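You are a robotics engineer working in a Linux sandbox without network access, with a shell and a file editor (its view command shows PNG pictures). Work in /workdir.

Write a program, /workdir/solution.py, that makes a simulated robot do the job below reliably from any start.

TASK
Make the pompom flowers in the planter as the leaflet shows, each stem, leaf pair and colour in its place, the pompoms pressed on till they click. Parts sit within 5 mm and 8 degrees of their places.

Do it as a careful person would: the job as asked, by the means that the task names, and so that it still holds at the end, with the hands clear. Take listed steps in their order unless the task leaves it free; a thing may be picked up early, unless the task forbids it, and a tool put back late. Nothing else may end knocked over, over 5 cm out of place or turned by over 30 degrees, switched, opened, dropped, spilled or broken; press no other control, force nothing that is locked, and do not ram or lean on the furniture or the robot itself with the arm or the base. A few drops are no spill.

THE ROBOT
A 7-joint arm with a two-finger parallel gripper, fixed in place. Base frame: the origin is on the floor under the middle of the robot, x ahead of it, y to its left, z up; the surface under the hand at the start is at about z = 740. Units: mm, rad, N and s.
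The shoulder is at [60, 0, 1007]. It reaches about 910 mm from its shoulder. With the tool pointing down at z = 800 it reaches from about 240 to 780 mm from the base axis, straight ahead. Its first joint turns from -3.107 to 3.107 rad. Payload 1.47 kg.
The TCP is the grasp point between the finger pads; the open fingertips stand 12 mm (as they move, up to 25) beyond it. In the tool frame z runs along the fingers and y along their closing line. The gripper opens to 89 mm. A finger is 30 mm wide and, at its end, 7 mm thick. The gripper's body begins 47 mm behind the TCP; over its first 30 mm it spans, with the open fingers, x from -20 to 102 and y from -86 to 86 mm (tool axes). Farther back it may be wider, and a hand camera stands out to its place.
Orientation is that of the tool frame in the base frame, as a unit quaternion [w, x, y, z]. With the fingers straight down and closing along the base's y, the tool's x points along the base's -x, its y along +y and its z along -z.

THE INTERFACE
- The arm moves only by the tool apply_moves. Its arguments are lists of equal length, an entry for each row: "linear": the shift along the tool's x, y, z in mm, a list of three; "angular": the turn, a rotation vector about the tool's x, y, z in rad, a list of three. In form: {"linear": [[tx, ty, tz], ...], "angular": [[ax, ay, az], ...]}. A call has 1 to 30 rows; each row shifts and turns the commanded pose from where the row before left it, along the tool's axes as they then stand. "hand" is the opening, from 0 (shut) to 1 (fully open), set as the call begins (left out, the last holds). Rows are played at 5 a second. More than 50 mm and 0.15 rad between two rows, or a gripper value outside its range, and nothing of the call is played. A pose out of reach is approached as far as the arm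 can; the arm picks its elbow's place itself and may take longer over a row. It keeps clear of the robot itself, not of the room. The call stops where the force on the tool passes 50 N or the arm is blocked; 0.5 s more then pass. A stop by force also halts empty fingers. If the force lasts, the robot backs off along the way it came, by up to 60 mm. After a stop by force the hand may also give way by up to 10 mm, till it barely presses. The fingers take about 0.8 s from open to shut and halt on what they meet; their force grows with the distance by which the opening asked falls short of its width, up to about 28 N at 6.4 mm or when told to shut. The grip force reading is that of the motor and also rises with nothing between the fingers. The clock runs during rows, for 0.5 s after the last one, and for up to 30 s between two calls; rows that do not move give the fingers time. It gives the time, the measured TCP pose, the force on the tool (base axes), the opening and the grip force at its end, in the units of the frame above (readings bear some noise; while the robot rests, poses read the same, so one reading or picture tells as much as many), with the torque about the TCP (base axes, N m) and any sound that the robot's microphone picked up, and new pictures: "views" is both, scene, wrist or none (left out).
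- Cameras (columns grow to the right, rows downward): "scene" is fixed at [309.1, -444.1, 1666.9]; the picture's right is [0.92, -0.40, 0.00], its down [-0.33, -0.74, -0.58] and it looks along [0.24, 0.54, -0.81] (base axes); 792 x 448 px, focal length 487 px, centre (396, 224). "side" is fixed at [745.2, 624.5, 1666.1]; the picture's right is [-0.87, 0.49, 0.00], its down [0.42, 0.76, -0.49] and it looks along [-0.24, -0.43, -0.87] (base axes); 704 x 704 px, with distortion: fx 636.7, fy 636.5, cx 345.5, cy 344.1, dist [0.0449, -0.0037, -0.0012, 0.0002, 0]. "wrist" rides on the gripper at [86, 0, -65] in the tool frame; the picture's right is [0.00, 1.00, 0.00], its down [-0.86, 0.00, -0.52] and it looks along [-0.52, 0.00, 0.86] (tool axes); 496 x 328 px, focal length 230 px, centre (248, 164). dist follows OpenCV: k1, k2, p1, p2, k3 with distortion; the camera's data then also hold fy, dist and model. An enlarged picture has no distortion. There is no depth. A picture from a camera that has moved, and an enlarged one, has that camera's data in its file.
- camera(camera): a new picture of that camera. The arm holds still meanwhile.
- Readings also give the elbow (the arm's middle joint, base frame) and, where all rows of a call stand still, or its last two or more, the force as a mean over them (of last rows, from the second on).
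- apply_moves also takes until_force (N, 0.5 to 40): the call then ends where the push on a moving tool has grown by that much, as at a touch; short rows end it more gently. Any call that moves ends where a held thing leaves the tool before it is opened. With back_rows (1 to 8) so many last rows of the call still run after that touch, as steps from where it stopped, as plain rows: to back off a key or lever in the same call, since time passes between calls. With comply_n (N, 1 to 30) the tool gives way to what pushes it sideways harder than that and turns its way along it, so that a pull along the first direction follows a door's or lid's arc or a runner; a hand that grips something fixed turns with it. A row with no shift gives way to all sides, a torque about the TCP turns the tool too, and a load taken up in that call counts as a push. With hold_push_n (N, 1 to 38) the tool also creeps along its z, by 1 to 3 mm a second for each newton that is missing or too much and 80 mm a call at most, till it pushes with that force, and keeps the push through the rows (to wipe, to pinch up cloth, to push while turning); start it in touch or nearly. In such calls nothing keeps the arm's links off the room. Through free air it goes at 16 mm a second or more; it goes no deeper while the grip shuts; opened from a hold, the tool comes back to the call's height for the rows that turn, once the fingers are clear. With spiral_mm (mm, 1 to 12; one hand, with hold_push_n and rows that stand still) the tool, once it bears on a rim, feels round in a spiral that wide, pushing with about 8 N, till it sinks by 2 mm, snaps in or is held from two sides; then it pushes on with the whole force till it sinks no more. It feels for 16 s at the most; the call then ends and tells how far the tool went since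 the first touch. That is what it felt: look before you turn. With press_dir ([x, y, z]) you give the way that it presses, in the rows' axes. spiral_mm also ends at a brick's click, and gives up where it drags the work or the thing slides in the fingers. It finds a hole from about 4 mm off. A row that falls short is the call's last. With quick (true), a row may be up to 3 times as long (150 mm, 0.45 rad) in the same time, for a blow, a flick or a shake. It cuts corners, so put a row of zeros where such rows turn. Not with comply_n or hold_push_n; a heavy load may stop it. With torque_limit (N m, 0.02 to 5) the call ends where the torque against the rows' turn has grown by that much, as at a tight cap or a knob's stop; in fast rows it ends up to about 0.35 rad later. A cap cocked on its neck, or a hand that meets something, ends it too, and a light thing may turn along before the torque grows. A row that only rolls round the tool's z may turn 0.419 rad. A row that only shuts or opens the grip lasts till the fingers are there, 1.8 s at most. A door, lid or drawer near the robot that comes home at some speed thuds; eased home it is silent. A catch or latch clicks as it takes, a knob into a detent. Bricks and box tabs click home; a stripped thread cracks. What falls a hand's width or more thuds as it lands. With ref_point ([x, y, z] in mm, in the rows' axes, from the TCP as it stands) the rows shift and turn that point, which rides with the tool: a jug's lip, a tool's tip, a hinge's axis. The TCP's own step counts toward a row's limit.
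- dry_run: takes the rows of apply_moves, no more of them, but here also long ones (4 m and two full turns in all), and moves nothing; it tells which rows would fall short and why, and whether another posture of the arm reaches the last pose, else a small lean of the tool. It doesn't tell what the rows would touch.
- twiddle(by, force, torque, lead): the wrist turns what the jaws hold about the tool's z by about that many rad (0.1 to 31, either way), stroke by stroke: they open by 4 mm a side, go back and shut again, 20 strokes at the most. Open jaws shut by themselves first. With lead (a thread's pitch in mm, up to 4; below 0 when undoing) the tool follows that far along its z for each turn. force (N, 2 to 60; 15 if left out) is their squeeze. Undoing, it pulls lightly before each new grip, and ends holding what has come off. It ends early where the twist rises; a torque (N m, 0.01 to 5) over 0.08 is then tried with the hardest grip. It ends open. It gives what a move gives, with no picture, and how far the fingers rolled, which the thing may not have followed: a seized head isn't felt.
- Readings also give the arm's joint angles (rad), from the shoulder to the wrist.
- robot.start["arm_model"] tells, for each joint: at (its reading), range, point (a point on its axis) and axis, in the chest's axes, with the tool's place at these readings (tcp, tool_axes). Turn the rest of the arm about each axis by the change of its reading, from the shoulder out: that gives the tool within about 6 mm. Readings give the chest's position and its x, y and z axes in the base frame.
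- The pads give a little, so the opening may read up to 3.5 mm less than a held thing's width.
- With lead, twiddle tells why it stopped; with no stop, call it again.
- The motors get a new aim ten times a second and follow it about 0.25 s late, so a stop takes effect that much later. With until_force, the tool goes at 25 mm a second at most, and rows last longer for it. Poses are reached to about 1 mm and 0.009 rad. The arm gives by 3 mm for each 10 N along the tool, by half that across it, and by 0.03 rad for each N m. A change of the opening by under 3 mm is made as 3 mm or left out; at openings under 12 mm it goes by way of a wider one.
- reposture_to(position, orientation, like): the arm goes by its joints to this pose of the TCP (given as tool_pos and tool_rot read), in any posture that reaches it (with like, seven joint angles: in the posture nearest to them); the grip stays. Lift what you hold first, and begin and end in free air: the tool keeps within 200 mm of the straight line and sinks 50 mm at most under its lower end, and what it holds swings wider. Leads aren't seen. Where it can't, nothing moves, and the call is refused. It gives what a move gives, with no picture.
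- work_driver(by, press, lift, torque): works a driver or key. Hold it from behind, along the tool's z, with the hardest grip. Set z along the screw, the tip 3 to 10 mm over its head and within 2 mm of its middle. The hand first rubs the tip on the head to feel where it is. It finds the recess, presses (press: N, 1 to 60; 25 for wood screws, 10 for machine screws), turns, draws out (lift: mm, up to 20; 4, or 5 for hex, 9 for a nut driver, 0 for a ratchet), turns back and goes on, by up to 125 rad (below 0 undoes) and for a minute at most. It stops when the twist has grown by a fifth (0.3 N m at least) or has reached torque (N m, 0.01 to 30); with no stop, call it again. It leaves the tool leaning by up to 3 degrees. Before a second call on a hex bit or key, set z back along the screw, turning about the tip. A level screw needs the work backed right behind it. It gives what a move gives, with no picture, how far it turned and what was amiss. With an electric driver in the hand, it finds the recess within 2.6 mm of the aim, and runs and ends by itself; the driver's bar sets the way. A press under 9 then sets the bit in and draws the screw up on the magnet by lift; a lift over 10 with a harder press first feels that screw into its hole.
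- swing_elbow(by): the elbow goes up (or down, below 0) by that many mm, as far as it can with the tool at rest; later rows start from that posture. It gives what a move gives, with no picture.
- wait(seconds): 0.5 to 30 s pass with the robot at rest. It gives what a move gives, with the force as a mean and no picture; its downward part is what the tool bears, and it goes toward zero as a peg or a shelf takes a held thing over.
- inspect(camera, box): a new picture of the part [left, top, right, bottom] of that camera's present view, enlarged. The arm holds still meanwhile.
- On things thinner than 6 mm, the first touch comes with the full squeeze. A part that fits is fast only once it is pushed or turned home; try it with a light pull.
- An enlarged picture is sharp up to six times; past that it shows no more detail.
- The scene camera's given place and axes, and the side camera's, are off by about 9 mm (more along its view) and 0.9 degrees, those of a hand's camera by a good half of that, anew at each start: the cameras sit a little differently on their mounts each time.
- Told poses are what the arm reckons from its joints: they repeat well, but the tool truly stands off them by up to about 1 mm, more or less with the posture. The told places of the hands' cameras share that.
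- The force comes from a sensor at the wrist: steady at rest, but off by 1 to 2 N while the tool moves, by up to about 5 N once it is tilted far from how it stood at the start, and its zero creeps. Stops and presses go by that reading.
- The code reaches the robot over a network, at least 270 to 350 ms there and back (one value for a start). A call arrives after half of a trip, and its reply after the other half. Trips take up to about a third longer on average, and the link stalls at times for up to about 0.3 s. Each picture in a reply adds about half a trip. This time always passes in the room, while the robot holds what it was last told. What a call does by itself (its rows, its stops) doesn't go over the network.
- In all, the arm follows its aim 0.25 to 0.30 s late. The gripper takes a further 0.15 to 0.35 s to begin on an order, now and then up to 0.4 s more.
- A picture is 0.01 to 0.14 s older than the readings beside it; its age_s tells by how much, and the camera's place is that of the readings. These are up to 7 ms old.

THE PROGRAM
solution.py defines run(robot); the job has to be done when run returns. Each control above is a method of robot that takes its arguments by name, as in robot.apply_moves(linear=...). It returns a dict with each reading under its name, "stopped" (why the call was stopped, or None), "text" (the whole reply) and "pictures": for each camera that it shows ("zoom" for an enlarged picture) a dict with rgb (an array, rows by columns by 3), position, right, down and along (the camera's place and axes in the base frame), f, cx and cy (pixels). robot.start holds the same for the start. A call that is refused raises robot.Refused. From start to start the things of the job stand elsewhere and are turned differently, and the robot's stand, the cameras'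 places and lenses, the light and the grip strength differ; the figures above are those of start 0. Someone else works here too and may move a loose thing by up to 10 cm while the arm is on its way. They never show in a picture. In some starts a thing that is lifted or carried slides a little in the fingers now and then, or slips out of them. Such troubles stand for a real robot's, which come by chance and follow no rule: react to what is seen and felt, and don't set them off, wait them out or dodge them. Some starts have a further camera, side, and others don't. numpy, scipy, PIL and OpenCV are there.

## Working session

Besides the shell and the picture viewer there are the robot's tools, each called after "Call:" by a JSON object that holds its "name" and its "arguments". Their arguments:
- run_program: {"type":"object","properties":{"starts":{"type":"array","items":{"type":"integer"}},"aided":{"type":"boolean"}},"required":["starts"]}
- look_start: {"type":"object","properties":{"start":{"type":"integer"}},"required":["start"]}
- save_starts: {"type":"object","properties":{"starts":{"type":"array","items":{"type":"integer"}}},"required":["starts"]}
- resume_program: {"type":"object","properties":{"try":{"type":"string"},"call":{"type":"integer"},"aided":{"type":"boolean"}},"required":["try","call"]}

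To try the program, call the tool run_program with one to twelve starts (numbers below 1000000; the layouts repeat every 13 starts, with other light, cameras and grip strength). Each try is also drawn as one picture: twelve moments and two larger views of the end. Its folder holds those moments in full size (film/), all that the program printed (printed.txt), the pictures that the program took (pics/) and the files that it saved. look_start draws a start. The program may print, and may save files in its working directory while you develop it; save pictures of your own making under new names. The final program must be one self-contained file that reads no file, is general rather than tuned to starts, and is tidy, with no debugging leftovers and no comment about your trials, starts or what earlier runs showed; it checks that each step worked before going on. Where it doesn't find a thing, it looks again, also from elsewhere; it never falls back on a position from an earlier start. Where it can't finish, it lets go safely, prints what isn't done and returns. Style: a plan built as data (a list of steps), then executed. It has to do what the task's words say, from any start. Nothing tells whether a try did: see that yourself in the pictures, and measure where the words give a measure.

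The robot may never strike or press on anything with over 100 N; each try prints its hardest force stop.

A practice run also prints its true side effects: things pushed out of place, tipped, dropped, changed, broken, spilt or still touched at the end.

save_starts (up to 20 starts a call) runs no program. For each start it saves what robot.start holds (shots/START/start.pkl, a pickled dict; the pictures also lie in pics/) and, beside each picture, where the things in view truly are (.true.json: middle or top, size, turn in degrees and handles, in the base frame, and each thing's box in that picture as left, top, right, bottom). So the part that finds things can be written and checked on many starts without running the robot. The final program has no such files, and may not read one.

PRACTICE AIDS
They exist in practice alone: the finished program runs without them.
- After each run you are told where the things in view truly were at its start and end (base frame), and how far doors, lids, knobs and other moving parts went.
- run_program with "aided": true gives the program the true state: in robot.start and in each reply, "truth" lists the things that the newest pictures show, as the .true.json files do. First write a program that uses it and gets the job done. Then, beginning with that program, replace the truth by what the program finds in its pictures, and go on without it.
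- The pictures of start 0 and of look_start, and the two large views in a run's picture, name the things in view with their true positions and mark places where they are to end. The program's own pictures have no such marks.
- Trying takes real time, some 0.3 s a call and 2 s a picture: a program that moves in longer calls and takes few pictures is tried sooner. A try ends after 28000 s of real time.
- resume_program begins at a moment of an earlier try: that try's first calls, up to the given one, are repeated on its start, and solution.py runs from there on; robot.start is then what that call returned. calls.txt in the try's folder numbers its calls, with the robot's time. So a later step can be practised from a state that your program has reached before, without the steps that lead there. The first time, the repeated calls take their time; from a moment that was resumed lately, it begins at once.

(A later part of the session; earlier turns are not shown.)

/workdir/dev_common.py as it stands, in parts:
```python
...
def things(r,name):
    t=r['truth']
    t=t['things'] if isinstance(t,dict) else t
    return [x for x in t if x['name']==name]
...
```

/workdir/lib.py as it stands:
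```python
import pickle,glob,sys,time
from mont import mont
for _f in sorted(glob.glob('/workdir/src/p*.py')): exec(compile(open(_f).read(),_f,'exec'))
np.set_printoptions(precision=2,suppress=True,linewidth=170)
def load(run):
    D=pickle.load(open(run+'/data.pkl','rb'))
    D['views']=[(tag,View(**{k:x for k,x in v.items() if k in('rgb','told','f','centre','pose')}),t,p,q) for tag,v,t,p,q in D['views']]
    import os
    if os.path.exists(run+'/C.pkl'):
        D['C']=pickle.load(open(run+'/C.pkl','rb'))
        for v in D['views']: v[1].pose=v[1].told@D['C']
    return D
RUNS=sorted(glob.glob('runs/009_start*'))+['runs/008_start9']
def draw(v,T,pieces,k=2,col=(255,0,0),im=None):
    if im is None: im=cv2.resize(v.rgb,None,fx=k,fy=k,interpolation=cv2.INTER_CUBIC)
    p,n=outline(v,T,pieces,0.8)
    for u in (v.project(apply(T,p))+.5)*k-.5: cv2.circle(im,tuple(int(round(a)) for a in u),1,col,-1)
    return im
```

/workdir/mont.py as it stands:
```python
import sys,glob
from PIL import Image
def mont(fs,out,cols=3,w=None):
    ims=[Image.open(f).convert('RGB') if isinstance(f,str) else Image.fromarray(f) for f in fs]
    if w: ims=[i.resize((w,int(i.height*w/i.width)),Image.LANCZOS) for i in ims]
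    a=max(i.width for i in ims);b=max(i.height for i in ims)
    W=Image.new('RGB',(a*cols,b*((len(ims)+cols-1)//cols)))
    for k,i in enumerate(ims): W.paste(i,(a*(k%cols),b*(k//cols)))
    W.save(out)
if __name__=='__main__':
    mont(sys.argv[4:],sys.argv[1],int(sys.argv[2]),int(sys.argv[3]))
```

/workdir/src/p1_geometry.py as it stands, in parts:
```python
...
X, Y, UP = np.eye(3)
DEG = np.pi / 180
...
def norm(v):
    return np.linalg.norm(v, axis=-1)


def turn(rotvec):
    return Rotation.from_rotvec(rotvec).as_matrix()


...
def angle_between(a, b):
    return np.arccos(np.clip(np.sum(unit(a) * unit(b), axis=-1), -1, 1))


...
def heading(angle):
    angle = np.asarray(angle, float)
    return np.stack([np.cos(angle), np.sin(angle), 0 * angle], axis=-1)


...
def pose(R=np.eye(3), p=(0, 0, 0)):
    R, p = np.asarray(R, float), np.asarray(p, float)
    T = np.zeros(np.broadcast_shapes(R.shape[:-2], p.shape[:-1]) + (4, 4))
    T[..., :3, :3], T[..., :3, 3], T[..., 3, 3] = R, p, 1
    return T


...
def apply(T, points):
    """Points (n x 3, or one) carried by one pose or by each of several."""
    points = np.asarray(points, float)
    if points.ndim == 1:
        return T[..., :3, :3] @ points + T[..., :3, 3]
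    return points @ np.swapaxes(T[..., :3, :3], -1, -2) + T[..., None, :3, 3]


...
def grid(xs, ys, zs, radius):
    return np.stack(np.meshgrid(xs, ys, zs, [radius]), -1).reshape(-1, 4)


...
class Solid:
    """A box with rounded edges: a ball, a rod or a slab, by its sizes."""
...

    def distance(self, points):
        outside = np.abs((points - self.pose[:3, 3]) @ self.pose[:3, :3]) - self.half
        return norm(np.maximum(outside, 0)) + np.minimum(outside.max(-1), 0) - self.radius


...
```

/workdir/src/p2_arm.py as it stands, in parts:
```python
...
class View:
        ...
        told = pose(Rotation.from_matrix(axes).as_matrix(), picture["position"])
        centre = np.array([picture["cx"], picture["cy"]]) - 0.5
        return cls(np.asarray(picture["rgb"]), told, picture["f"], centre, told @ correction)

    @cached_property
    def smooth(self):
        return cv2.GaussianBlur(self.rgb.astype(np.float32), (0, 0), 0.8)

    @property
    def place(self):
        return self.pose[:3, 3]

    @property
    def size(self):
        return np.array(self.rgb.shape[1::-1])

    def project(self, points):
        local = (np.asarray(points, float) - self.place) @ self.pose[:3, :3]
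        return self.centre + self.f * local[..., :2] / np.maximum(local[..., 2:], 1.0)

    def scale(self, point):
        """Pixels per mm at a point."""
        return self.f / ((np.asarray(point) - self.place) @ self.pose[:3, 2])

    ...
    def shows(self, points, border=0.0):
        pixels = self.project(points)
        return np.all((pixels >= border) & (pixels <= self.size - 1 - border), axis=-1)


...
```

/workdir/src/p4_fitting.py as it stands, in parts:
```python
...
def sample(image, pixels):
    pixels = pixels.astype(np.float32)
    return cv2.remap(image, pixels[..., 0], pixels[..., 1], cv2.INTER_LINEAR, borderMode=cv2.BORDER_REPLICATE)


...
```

View /workdir/v/a.png

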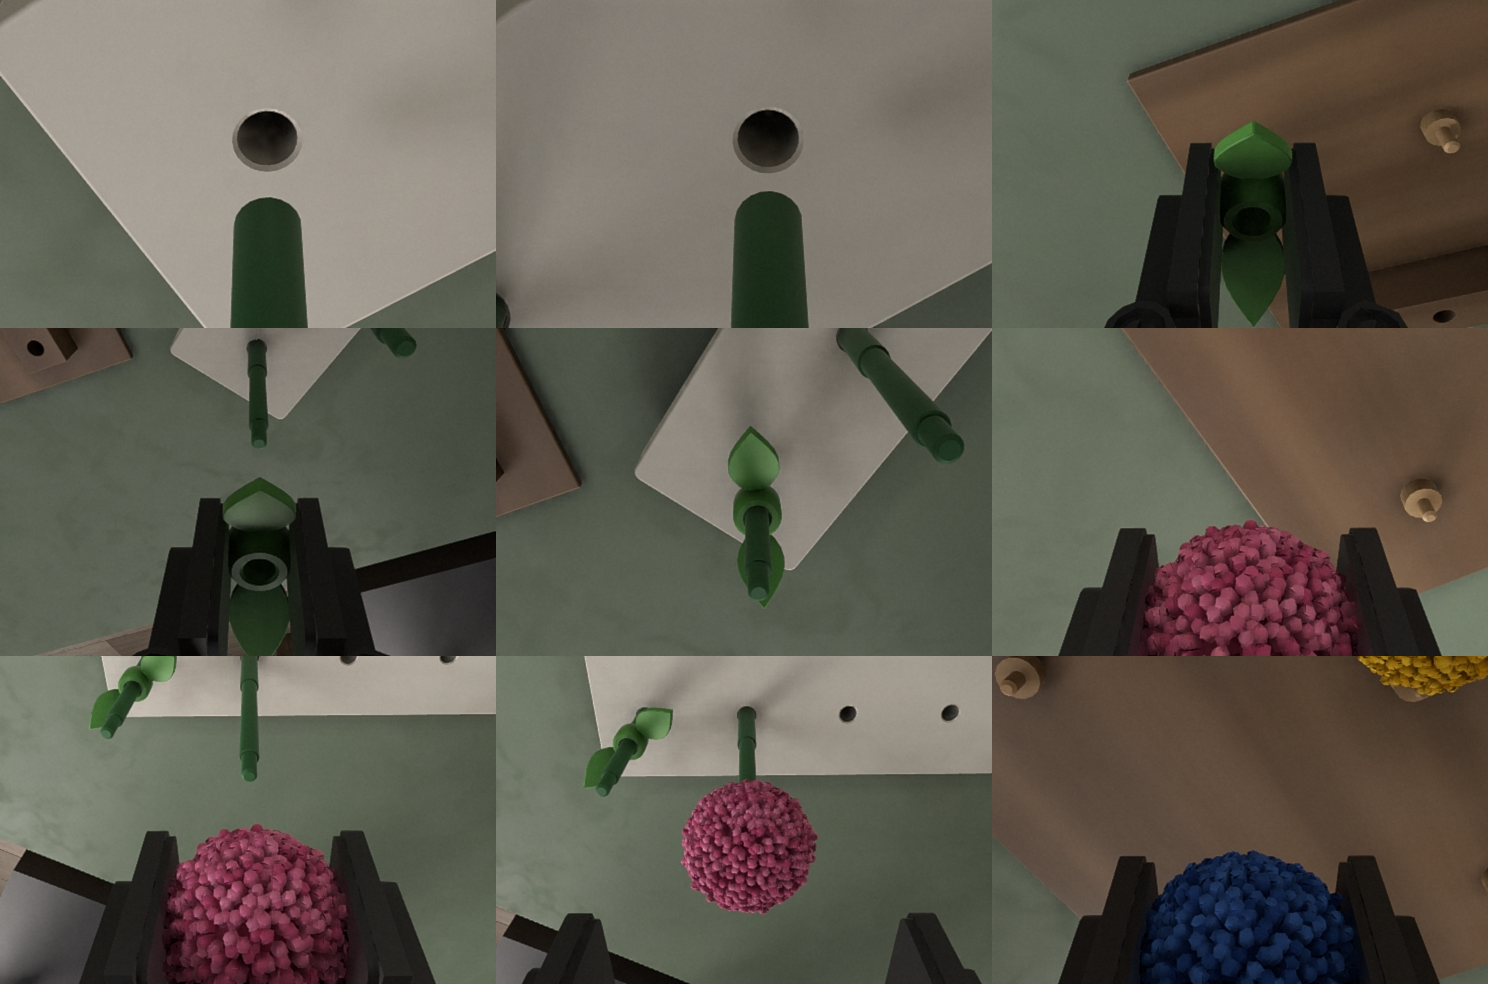

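```bash
cd /workdir
python - <<'EOF'
import json,glob,numpy as np
for s in range(13):
    T={}
    for f in glob.glob(f'shots/{s}/pics/*.true.json'):
        d=json.load(open(f));d=d['things'] if isinstance(d,dict) else d
        for t in d: T[(t['name'],tuple(t['centre']))]=t
    o=[]
    for t in sorted(T.values(),key=lambda t:t['name']):
        c=t['centre'];r=np.hypot(c[0]-60,c[1]);rel=(t['yaw']-np.degrees(np.arctan2(c[1],c[0]-60))+90)%180-90
        if t['name']=='leaf pair': o.append('L(r%d z%d t%d a%d)'%(r,c[2],t['tilt'],rel))
        if t['name']=='pompom head' and (t['tilt'] or r>720 or c[2]<765): o.append('P(r%d z%d t%d)'%(r,c[2],t['tilt']))
    print(s,' '.join(o),'maxstem r%d'%max([np.hypot(t['centre'][0]-60,t['centre'][1]) for t in T.values() if t['name'].endswith(' stem')]))
EOF
cat > t8.py <<'EOF'
exec(open('lib.py').read())
ims=[]
for r in RUNS[:6]:
    D=load(r)
    for nm in ('stem board','pompom board'):
        B=[t for t in D['truth'] if t['name']==nm][0]
        T=pose(turn(UP*B['yaw']*DEG),[*B['centre'][:2],752])
        g=np.stack(np.meshgrid(np.arange(-120,120,1.),np.arange(160,-160,-1.),[0]),-1)[:,:,0]
        P=apply(T,g.reshape(-1,3)).reshape(g.shape)
        v=max([v for tag,v,*_ in D['views'] if tag=='survey'],key=lambda v:v.shows(P).mean()-norm(v.place-T[:3,3])/2000)
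        ims.append(sample(v.rgb,v.project(P)))
mont(ims,'v/a.png',6)
EOF
python t8.py
```

```text
0 L(r817 z756 t0 a-26) L(r719 z756 t0 a-30) L(r754 z756 t0 a18) L(r669 z756 t0 a19) maxstem r736
1 L(r661 z755 t89 a-41) L(r609 z749 t89 a-11) L(r646 z756 t0 a58) L(r537 z756 t0 a-5) P(r775 z766 t0) maxstem r712
2 L(r627 z756 t0 a0) L(r794 z756 t0 a-43) L(r674 z756 t0 a22) L(r587 z750 t0 a-80) P(r692 z767 t60) maxstem r720
3 L(r800 z756 t0 a-7) L(r723 z756 t0 a34) L(r687 z756 t0 a47) L(r667 z756 t0 a42) maxstem r746
4 L(r486 z749 t89 a-6) L(r706 z756 t0 a74) L(r513 z749 t89 a12) L(r633 z756 t0 a-84) P(r764 z761 t90) P(r757 z766 t0) maxstem r686
5 L(r744 z751 t4 a63) L(r680 z756 t0 a8) L(r580 z749 t89 a-6) L(r647 z756 t0 a43) P(r725 z766 t0) maxstem r750
6 L(r680 z756 t0 a-86) L(r593 z756 t0 a29) L(r561 z756 t0 a-27) L(r772 z756 t0 a-33) P(r654 z761 t120) P(r597 z761 t90) maxstem r738
7 L(r601 z756 t0 a-46) L(r707 z756 t0 a15) L(r629 z756 t0 a45) L(r670 z750 t0 a11) P(r720 z761 t91) P(r723 z761 t90) maxstem r741
8 L(r792 z756 t0 a21) L(r712 z756 t0 a-22) L(r639 z756 t0 a85) L(r629 z756 t0 a50) P(r673 z761 t147) P(r493 z761 t59) P(r469 z761 t90) P(r677 z761 t59) maxstem r724
9 L(r512 z749 t139 a-6) L(r697 z752 t28 a77) L(r599 z756 t0 a56) L(r755 z756 t0 a0) P(r541 z761 t90) P(r807 z760 t180) maxstem r696
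10 L(r645 z756 t0 a-10) L(r667 z756 t0 a0) L(r569 z756 t0 a-66) L(r760 z756 t0 a-52) P(r506 z761 t90) maxstem r713
11 L(r556 z749 t89 a-23) L(r810 z750 t0 a41) L(r705 z749 t89 a-18) L(r591 z756 t0 a55) P(r504 z760 t180) maxstem r726
12 L(r533 z756 t0 a42) L(r695 z756 t0 a74) L(r675 z756 t0 a-29) L(r566 z756 t0 a-32) P(r759 z766 t0) P(r741 z761 t90) maxstem r687
```

View /workdir/v/a.png

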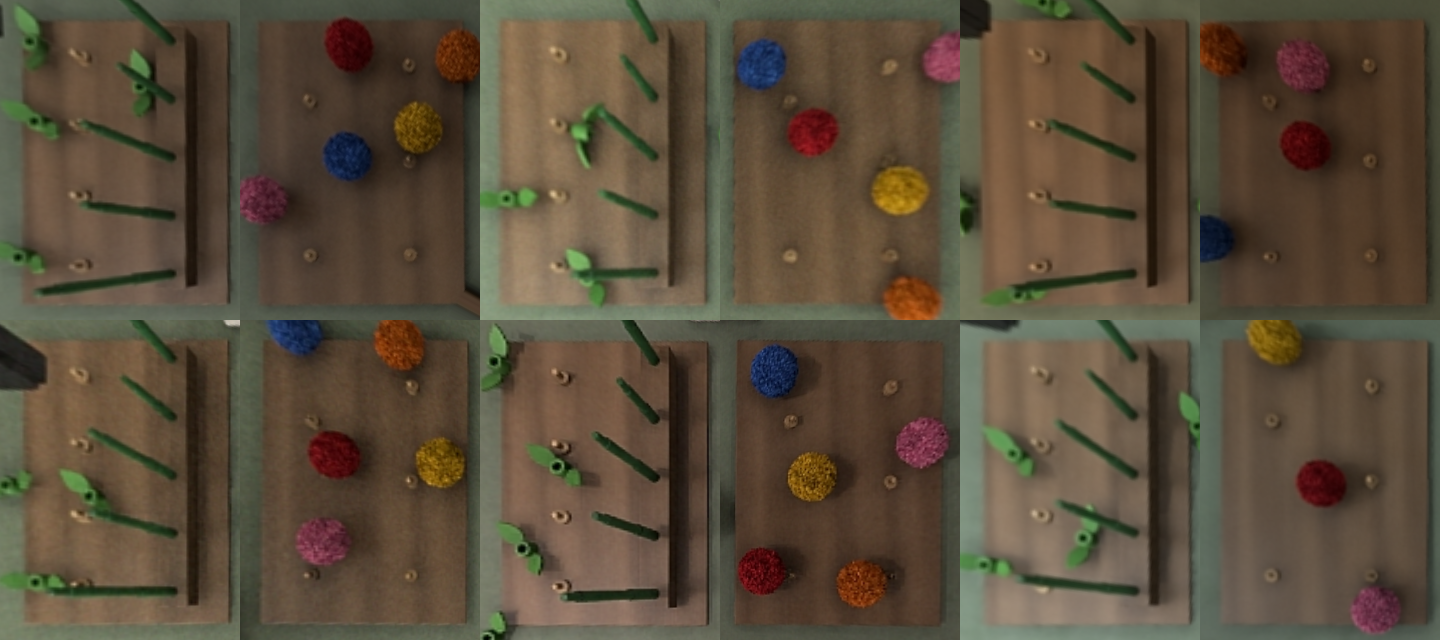

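```bash
cd /workdir && cat > t9.py <<'EOF'
exec(open('lib.py').read())
def chroma(v):
    c=np.log(v.smooth+4);return np.stack([c[...,0]-c[...,1],c[...,2]-c[...,1]],-1)
ims=[]
for r in RUNS:
    D=load(r);V=[v for tag,v,*_ in D['views'] if tag=='survey']
    tab=np.median(np.concatenate([chroma(v)[:200,100:400].reshape(-1,2) for v in V]),0)
    o=[]
    def stat(P):
        c=np.vstack([sample(chroma(v)-tab,v.project(P[v.shows(P,3)])[None])[0] for v in V if v.shows(P,3).any()])
        return np.percentile(c,[15,50,85],axis=0).T.round(2).tolist()
    for nm,z,h in (('wooden planter',790,(140,30)),('pompom board',746,(90,130))):
        B=[t for t in D['truth'] if t['name']==nm][0]
        T=pose(turn(UP*B['yaw']*DEG),[*B['centre'][:2],z])
        o.append(stat(apply(T,grid(np.linspace(-h[0],h[0],20),np.linspace(-h[1],h[1],20),[0],0)[:,:3])))
    o.append(stat(grid(np.linspace(370,780,30),np.linspace(-650,-480,20),[740],0)[:,:3]))
    print(r[-7:],tab,*o)
    if len(ims)<16 and r[-1] in '0469':
      for v in V:
        c=chroma(v)-tab
        ims.append(v.rgb if len(ims)<4 else np.clip(np.dstack([128+300*c[...,0],0*c[...,0]+128,128+300*c[...,1]]),0,255).astype(np.uint8))
mont(ims,'v/a.png',4)
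EOF
python t9.py
```

```text
_start0 [-0.07 -0.17] [[0.11, 0.11, 0.12], [0.1, 0.1, 0.11]] [[0.29, 0.31, 0.38], [-0.12, -0.09, 0.01]] [[-0.01, 0.0, 0.09], [-0.02, -0.0, 0.14]]
_start1 [-0.09 -0.22] [[0.11, 0.11, 0.12], [0.08, 0.1, 0.12]] [[0.29, 0.31, 0.36], [-0.12, -0.09, -0.04]] [[-0.01, 0.0, 0.03], [-0.02, -0.01, 0.0]]
start11 [-0.01 -0.27] [[0.11, 0.11, 0.12], [0.09, 0.1, 0.12]] [[0.3, 0.31, 0.47], [-0.12, -0.09, -0.01]] [[-0.01, 0.0, 0.09], [-0.01, -0.0, 0.14]]
start18 [-0.06 -0.22] [[0.11, 0.11, 0.12], [0.09, 0.1, 0.11]] [[0.29, 0.32, 0.4], [-0.12, -0.08, -0.03]] [[-0.01, 0.0, 0.09], [-0.01, 0.01, 0.15]]
_start2 [-0.02 -0.17] [[0.11, 0.11, 0.12], [0.08, 0.1, 0.11]] [[0.28, 0.32, 0.41], [-0.15, -0.1, 0.01]] [[-0.01, -0.0, 0.03], [-0.02, -0.01, 0.04]]
start20 [-0.12 -0.14] [[0.11, 0.12, 0.12], [0.09, 0.1, 0.11]] [[0.29, 0.31, 0.32], [-0.11, -0.09, -0.02]] [[-0.01, 0.0, 0.1], [-0.01, -0.0, 0.13]]
start29 [-0.1  -0.19] [[0.11, 0.11, 0.12], [0.09, 0.1, 0.11]] [[0.27, 0.31, 0.41], [-0.13, -0.09, 0.09]] [[-0.01, 0.07, 0.09], [-0.01, 0.11, 0.15]]
_start4 [-0.01 -0.23] [[0.05, 0.06, 0.07], [0.1, 0.12, 0.13]] [[0.29, 0.34, 0.47], [-0.26, -0.16, -0.01]] [[-0.01, 0.02, 0.34], [-0.17, -0.07, -0.02]]
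_start6 [-0.07 -0.24] [[0.11, 0.11, 0.12], [0.1, 0.1, 0.11]] [[0.27, 0.3, 0.32], [-0.12, -0.09, -0.04]] [[-0.02, -0.0, 0.09], [-0.01, 0.0, 0.14]]
_start8 [-0.01 -0.19] [[0.1, 0.11, 0.11], [0.09, 0.1, 0.11]] [[0.29, 0.3, 0.31], [-0.11, -0.09, -0.04]] [[-0.01, 0.0, 0.09], [-0.01, -0.0, 0.14]]
_start9 [-0.06 -0.2 ] [[0.11, 0.11, 0.11], [0.08, 0.11, 0.12]] [[0.28, 0.3, 0.32], [-0.12, -0.09, -0.06]] [[-0.02, -0.01, 0.07], [-0.02, -0.01, 0.0]]
```

View /workdir/v/a.png

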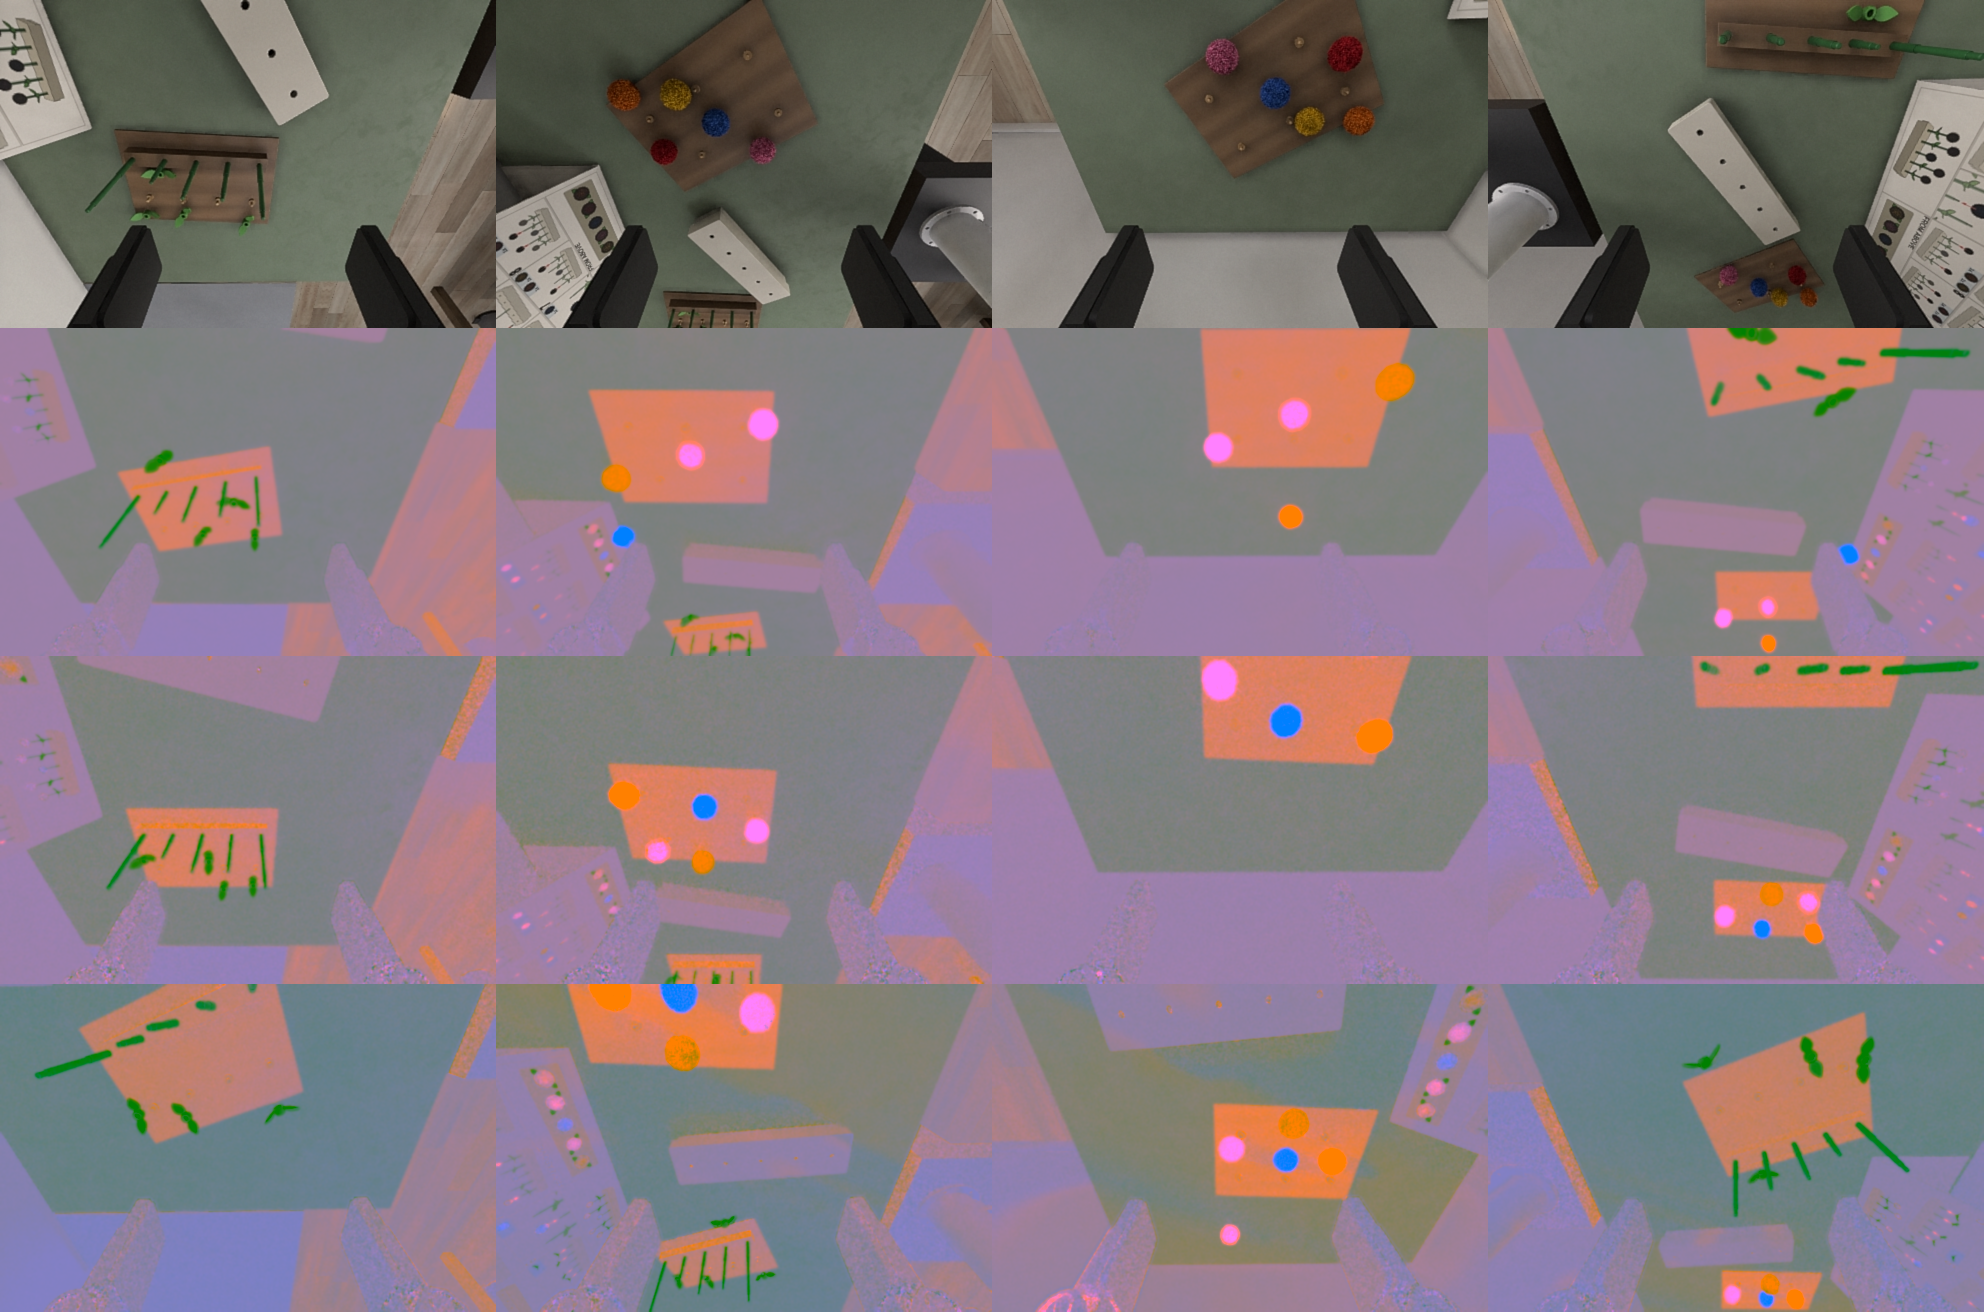

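```bash
cd /workdir && cat > src/p3_kit.py <<'EOF'


# ---------------------------------------------------------------- the kit's shapes

TABLE = 740.0
HOLE_PITCH, HOLE_DEPTH, HOLE_RADIUS = 62.0, 24.0, 5.3
PLANTER_HEIGHT = 50.0
POMPOM_RADIUS = 20.7
SOCKET_DEPTH = 13.7     # also the length of a stem's tip
CLICK_STROKE = 2.0


def lathe(profile):
    """Points on a body of revolution about z, given as (radius, height) pairs."""
    ring = heading(np.arange(24) * 15 * DEG)
    return np.vstack([radius * ring + z * UP for radius, z in profile])


def globe(count):
    """Directions spread evenly all round."""
    k = np.arange(count)
    z = 1 - (2 * k + 1) / count
    return heading(2.39996 * k) * np.sqrt(1 - z * z)[:, None] + z[:, None] * UP


def block(half, centre):
    return Solid(pose(p=centre), half)


def rod(x, y, low, high, radius):
    return Solid(pose(p=[x, y, (low + high) / 2]), (0, 0, max(0, (high - low) / 2 - radius)), radius)


@dataclass(eq=False)
class Kind:
    """A kind of thing, in its own frame: z is up once it is in its place."""
    name: str
    solids: list        # what the hand keeps clear of
    pieces: list        # convex point sets that make its outline
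    balls: np.ndarray = None    # what cover it when it is carried
    length: float = 0.0
    shoulder: float = 0.0

    @cached_property
    def points(self):
        return np.vstack(self.pieces)

    @cached_property
    def middle(self):
        return (self.points.min(0) + self.points.max(0)) / 2

    @cached_property
    def radius(self):
        return norm(self.points - self.middle).max()


@dataclass(eq=False)
class Thing:
    kind: Kind
    pose: np.ndarray

    @property
    def centre(self):
        return apply(self.pose, self.kind.middle)

    @property
    def points(self):
        return apply(self.pose, self.kind.points)

    @property
    def tilt(self):
        return angle_between(self.pose[:3, 2], UP)

    @property
    def solids(self):
        return [Solid(self.pose @ solid.pose, solid.half, solid.radius) for solid in self.kind.solids]

    def distance(self, points):
        return np.min([solid.distance(points) for solid in self.solids], axis=0)


def stem_kind(name, length, shoulder):
    """A stem stands on its origin: a thick foot up to the shoulder, a shaft, and a thin tip."""
    neck = length - SOCKET_DEPTH
    pieces = [lathe([(4.0, 0), (4.9, 0.9), (4.9, shoulder)]), lathe([(3.9, shoulder), (3.9, neck)]),
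              lathe([(2.95, neck), (2.95, length - 1.2), (1.8, length)])]
    solids = [rod(0, 0, 0, shoulder + 3, 5), rod(0, 0, shoulder - 4, length + 1, 4)]
    balls = grid([0], [0], np.linspace(5, length - 4, 12), 5)
    return Kind(name, solids, pieces, balls, length, shoulder)


def leaf_kind():
    """A leaf pair stands on its hub; the two blades rise along x and -x."""
    hub = lathe([(7.0, 0), (8.1, 1.5), (8.5, 2.6), (8.5, 11.4), (8.1, 12.5), (7.0, 14)])
    root = pose(turn(-0.49 * Y), [8.36, 0, 6.47])
    widths = zip([0, 2, 4.2, 7, 9.8, 13.2, 16.8, 20.4, 24.4, 28], [2.5, 4.6, 6.3, 7.7, 8.4, 8.3, 7.2, 5.4, 2.7, 0])
    blade = np.vstack([grid([x], [-y, y], [-1.4, 1.4], 0)[:, :3] for x, y in widths])
    roots = [root, pose(turn(np.pi * UP)) @ root]
    solids = [Solid(pose(p=[0, 0, 7]), (3, 3, 1.5), 5.5)]
    solids += [Solid(T @ pose(p=[x, 0, 0]), half, 1.4) for T in roots
               for x, half in ((11, (8, 7, 0)), (23, (3.6, 2.5, 0)))]
    balls = [[0, 0, 7, 8]] + [[side * x, 0, z, r] for side in (1, -1)
                              for x, z, r in ((15, 10, 7), (23, 14, 7), (31, 18.5, 3))]
    return Kind("leaf pair", solids, [hub] + [apply(T, blade) for T in roots], np.array(balls), 14.0)


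def pompom_kind(colour):
    """A pompom's origin is the mouth of its socket, which points down."""
    middle = 20.0 * UP
    return Kind(colour + " pompom", [Solid(pose(p=middle), (0, 0, 0), POMPOM_RADIUS)],
                [middle + POMPOM_RADIUS * globe(700)], np.array([[*middle, POMPOM_RADIUS]]), 40.7)


def board_kind(name, pegs, rails=()):
    slab = block((105, 145, 3), [0, 0, 3])
    solids = [slab, *rails]
    for x, y in pegs:
        solids += [Solid(pose(p=[x, y, 9.5]), (1.5, 1.5, 0), 4.7), rod(x, y, 8, 21, 2.8)]
    return Kind(name, solids, [slab.corners])


def planter_kind():
    """The planter's origin is the middle of its top; its row of holes runs along x."""
    body = block((155, 41, PLANTER_HEIGHT / 2), [0, 0, -PLANTER_HEIGHT / 2])
    return Kind("planter", [body], [body.corners])


def leaflet_kind():
    """The leaflet's origin is the middle of its lower edge; it leans back towards x."""
    stand = Solid(pose(turn(27 * DEG * Y)) @ pose(p=[85, 0, 150]), (88, 214, 153))
    return Kind("leaflet", [stand], [stand.corners])


SHORT, MEDIUM, LONG = STEMS = (stem_kind("short stem", 89.3, 45.0), stem_kind("medium stem", 122.3, 58.5),
                               stem_kind("long stem", 155.3, 71.5))
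LEAF = leaf_kind()
BLUE, PINK, RED, ORANGE, YELLOW = POMPOMS = tuple(map(pompom_kind, ("blue", "pink", "red", "orange", "yellow")))
PLANTER, LEAFLET = planter_kind(), leaflet_kind()
PEGS = {"stem board": [(-42, y) for y in (-105, -35, 35, 105)],
        "pompom board": [(50, -95), (50, 0), (50, 95), (-50, -95), (-50, 60)]}
BOARDS = (board_kind("stem board", PEGS["stem board"], [block((14, 128, 11), [60, 0, 17])]),
          board_kind("pompom board", PEGS["pompom board"]))


# ---------------------------------------------------------------- the kit's colours

# Log red/green and log blue/green, less those of the table.
TINTS = {BLUE: (-0.5, 0.8), PINK: (0.85, 0.47), RED: (1.8, 0.37), ORANGE: (0.9, -1.15), YELLOW: (0.4, -1.7)}


def chroma(rgb):
    logs = np.log(rgb + 4)
    return logs[..., ::2] - logs[..., 1:2]


class Palette:
    """Tells things by their colour against the table's, which takes out the camera's cast."""

    def __init__(self, views):
        self.table_chroma = np.median(np.vstack([chroma(view.smooth)[:200, 100:400].reshape(-1, 2)
                                                 for view in views]), axis=0)

    def tint(self, rgb):
        return chroma(rgb) - self.table_chroma

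    def green(self, view):
        return (self.tint(view.smooth).max(-1) < -0.17).astype(np.float32)

    def vivid(self, view):
        """Pompoms: strong colours other than green and brown."""
        red, blue = np.moveaxis(self.tint(view.smooth), -1, 0)
        mask = (blue > 0.42) | (red > 0.3) & ((blue > 0.25) | (red - blue > 1.1)) | (red > 0) & (blue < -0.75)
        return (mask & (view.smooth.max(-1) > 14)).astype(np.float32)

    def table(self, view):
        return (np.abs(self.tint(view.smooth).sum(-1)) < 0.1).astype(np.float32)

    def plain(self, view):
        """White and wooden things. Sunlight makes white look warm, but also bright."""
        red, blue = np.moveaxis(self.tint(view.smooth), -1, 0)
        light, table = view.smooth.mean(-1), self.table(view) > 0
        bright = light > 1.4 * np.median(light[table] if table.any() else light)
        plain = (red + blue > 0.1) & (self.vivid(view) == 0)
        warm = red - blue > 0.2 + 0.15 * bright
        return (plain & ~warm).astype(np.float32), (plain & warm).astype(np.float32)

    def white(self, view):
        return self.plain(view)[0]

    def wood(self, view):
        return self.plain(view)[1]

    def pompom_of(self, rgb):
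        """The kind of pompom that has this mean colour."""
        tint = complex(*self.tint(rgb))
        ratios = {kind: np.log(tint / complex(*known)) for kind, known in TINTS.items()}
        return min(ratios, key=lambda kind: np.hypot(ratios[kind].real / 2, ratios[kind].imag))
EOF
python - <<'EOF'
s=open('/workdir/src/p1_geometry.py').read()
s=s.replace('''    def distance(self, points):
        outside''','''    @property
    def corners(self):
        return apply(self.pose, grid(*np.outer(np.add(self.half, self.radius), [-1, 1]), 0)[:, :3])

    def distance(self, points):
        outside''')
open('/workdir/src/p1_geometry.py','w').write(s)
EOF
cat > t10.py <<'EOF'
exec(open('lib.py').read())
for r in RUNS:
    D=load(r);V=[v for tag,v,*_ in D['views'] if tag=='survey'];pal=Palette(V)
    rows=[]
    for t in D['truth']:
        if t['name']!='pompom head': continue
        c=np.array(t['centre']);z=[]
        for tag,v,tt,*_ in D['views']:
            if (tag=='pompom' and tt['centre']==t['centre']) or (tag=='survey' and v.shows(c,10) and v.project(c)[1]<220):
                u=v.project(c);m=np.zeros(v.rgb.shape[:2],np.uint8);cv2.circle(m,tuple(int(a) for a in u),int(15*v.scale(c)),1,-1)
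                rgb=v.rgb[m>0].mean(0);z.append((pal.pompom_of(rgb).name[:3],complex(*pal.tint(rgb)),pal.vivid(v)[m>0].mean()))
        a=np.array([x[1] for x in z])
        rows.append('%s %.2f-%.2f %d..%d v%.2f'%('/'.join(sorted({x[0] for x in z})),abs(a).min(),abs(a).max(),np.angle(a,1).min(),np.angle(a,1).max(),min(x[2] for x in z)))
    print(r[-3:],' | '.join(sorted(rows)))
EOF
python t10.py
```

```text
rt0 blu 0.92-0.96 119..122 v1.00 | ora 1.39-1.41 -53..-51 v1.00 | pin 0.98-0.99 28..29 v1.00 | red 1.90-2.00 10..12 v1.00 | yel 1.61-1.69 -76..-75 v1.00
rt1 blu 0.91-0.93 119..120 v1.00 | ora 1.39-1.45 -54..-53 v1.00 | pin 0.94-0.97 28..29 v1.00 | red 1.79-1.91 11..12 v1.00 | yel 1.67-1.73 -76..-76 v1.00
t11 blu 0.95-1.00 119..122 v1.00 | ora 1.40-1.45 -51..-49 v1.00 | pin 0.98-0.99 28..29 v1.00 | red 1.91-1.96 10..11 v1.00 | yel 1.06-1.49 -74..-68 v0.74
t18 blu 0.94-0.95 119..120 v1.00 | ora 1.39-1.43 -53..-52 v1.00 | pin 0.94-0.98 28..29 v1.00 | red 1.82-1.88 10..12 v1.00 | yel 1.60-1.65 -75..-75 v1.00
rt2 blu 0.94-0.96 118..120 v0.99 | ora 1.17-1.31 -48..-44 v1.00 | pin 0.95-0.97 28..29 v1.00 | red 1.80-1.85 10..10 v1.00 | yel 1.37-1.55 -73..-72 v1.00
t20 blu 0.93-0.96 120..122 v1.00 | ora 1.40-1.45 -53..-52 v1.00 | pin 0.94-0.97 28..29 v1.00 | red 1.80-1.93 11..13 v1.00 | yel 1.65-1.68 -76..-76 v1.00
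t29 blu 0.93-0.95 119..122 v1.00 | ora 1.40-1.44 -53..-52 v1.00 | pin 0.96-0.98 28..29 v1.00 | red 1.82-1.93 11..12 v1.00 | yel 1.71-1.71 -76..-76 v1.00
rt4 blu 0.84-0.85 117..118 v1.00 | ora 1.15-1.17 -49..-46 v0.90 | pin 0.86-0.89 26..28 v0.99 | red 1.80-1.81 9..10 v1.00 | yel 1.18-1.56 -76..-72 v0.98
rt6 blu 0.93-0.94 119..120 v1.00 | ora 1.39-1.45 -54..-52 v1.00 | pin 0.79-0.95 25..28 v0.72 | red 1.84-1.89 11..12 v1.00 | yel 1.56-1.69 -76..-75 v1.00
rt8 blu 0.92-0.92 118..119 v1.00 | ora 1.39-1.42 -53..-52 v1.00 | pin 0.93-0.96 28..29 v1.00 | red 1.83-1.92 11..12 v1.00 | yel 1.19-1.70 -76..-70 v0.77
rt9 blu 0.93-0.93 120..121 v1.00 | ora 1.46-1.47 -55..-53 v1.00 | pin 0.94-0.97 28..29 v0.95 | red 1.24-1.72 5..10 v0.80 | yel 1.67-1.76 -76..-76 v1.00
```

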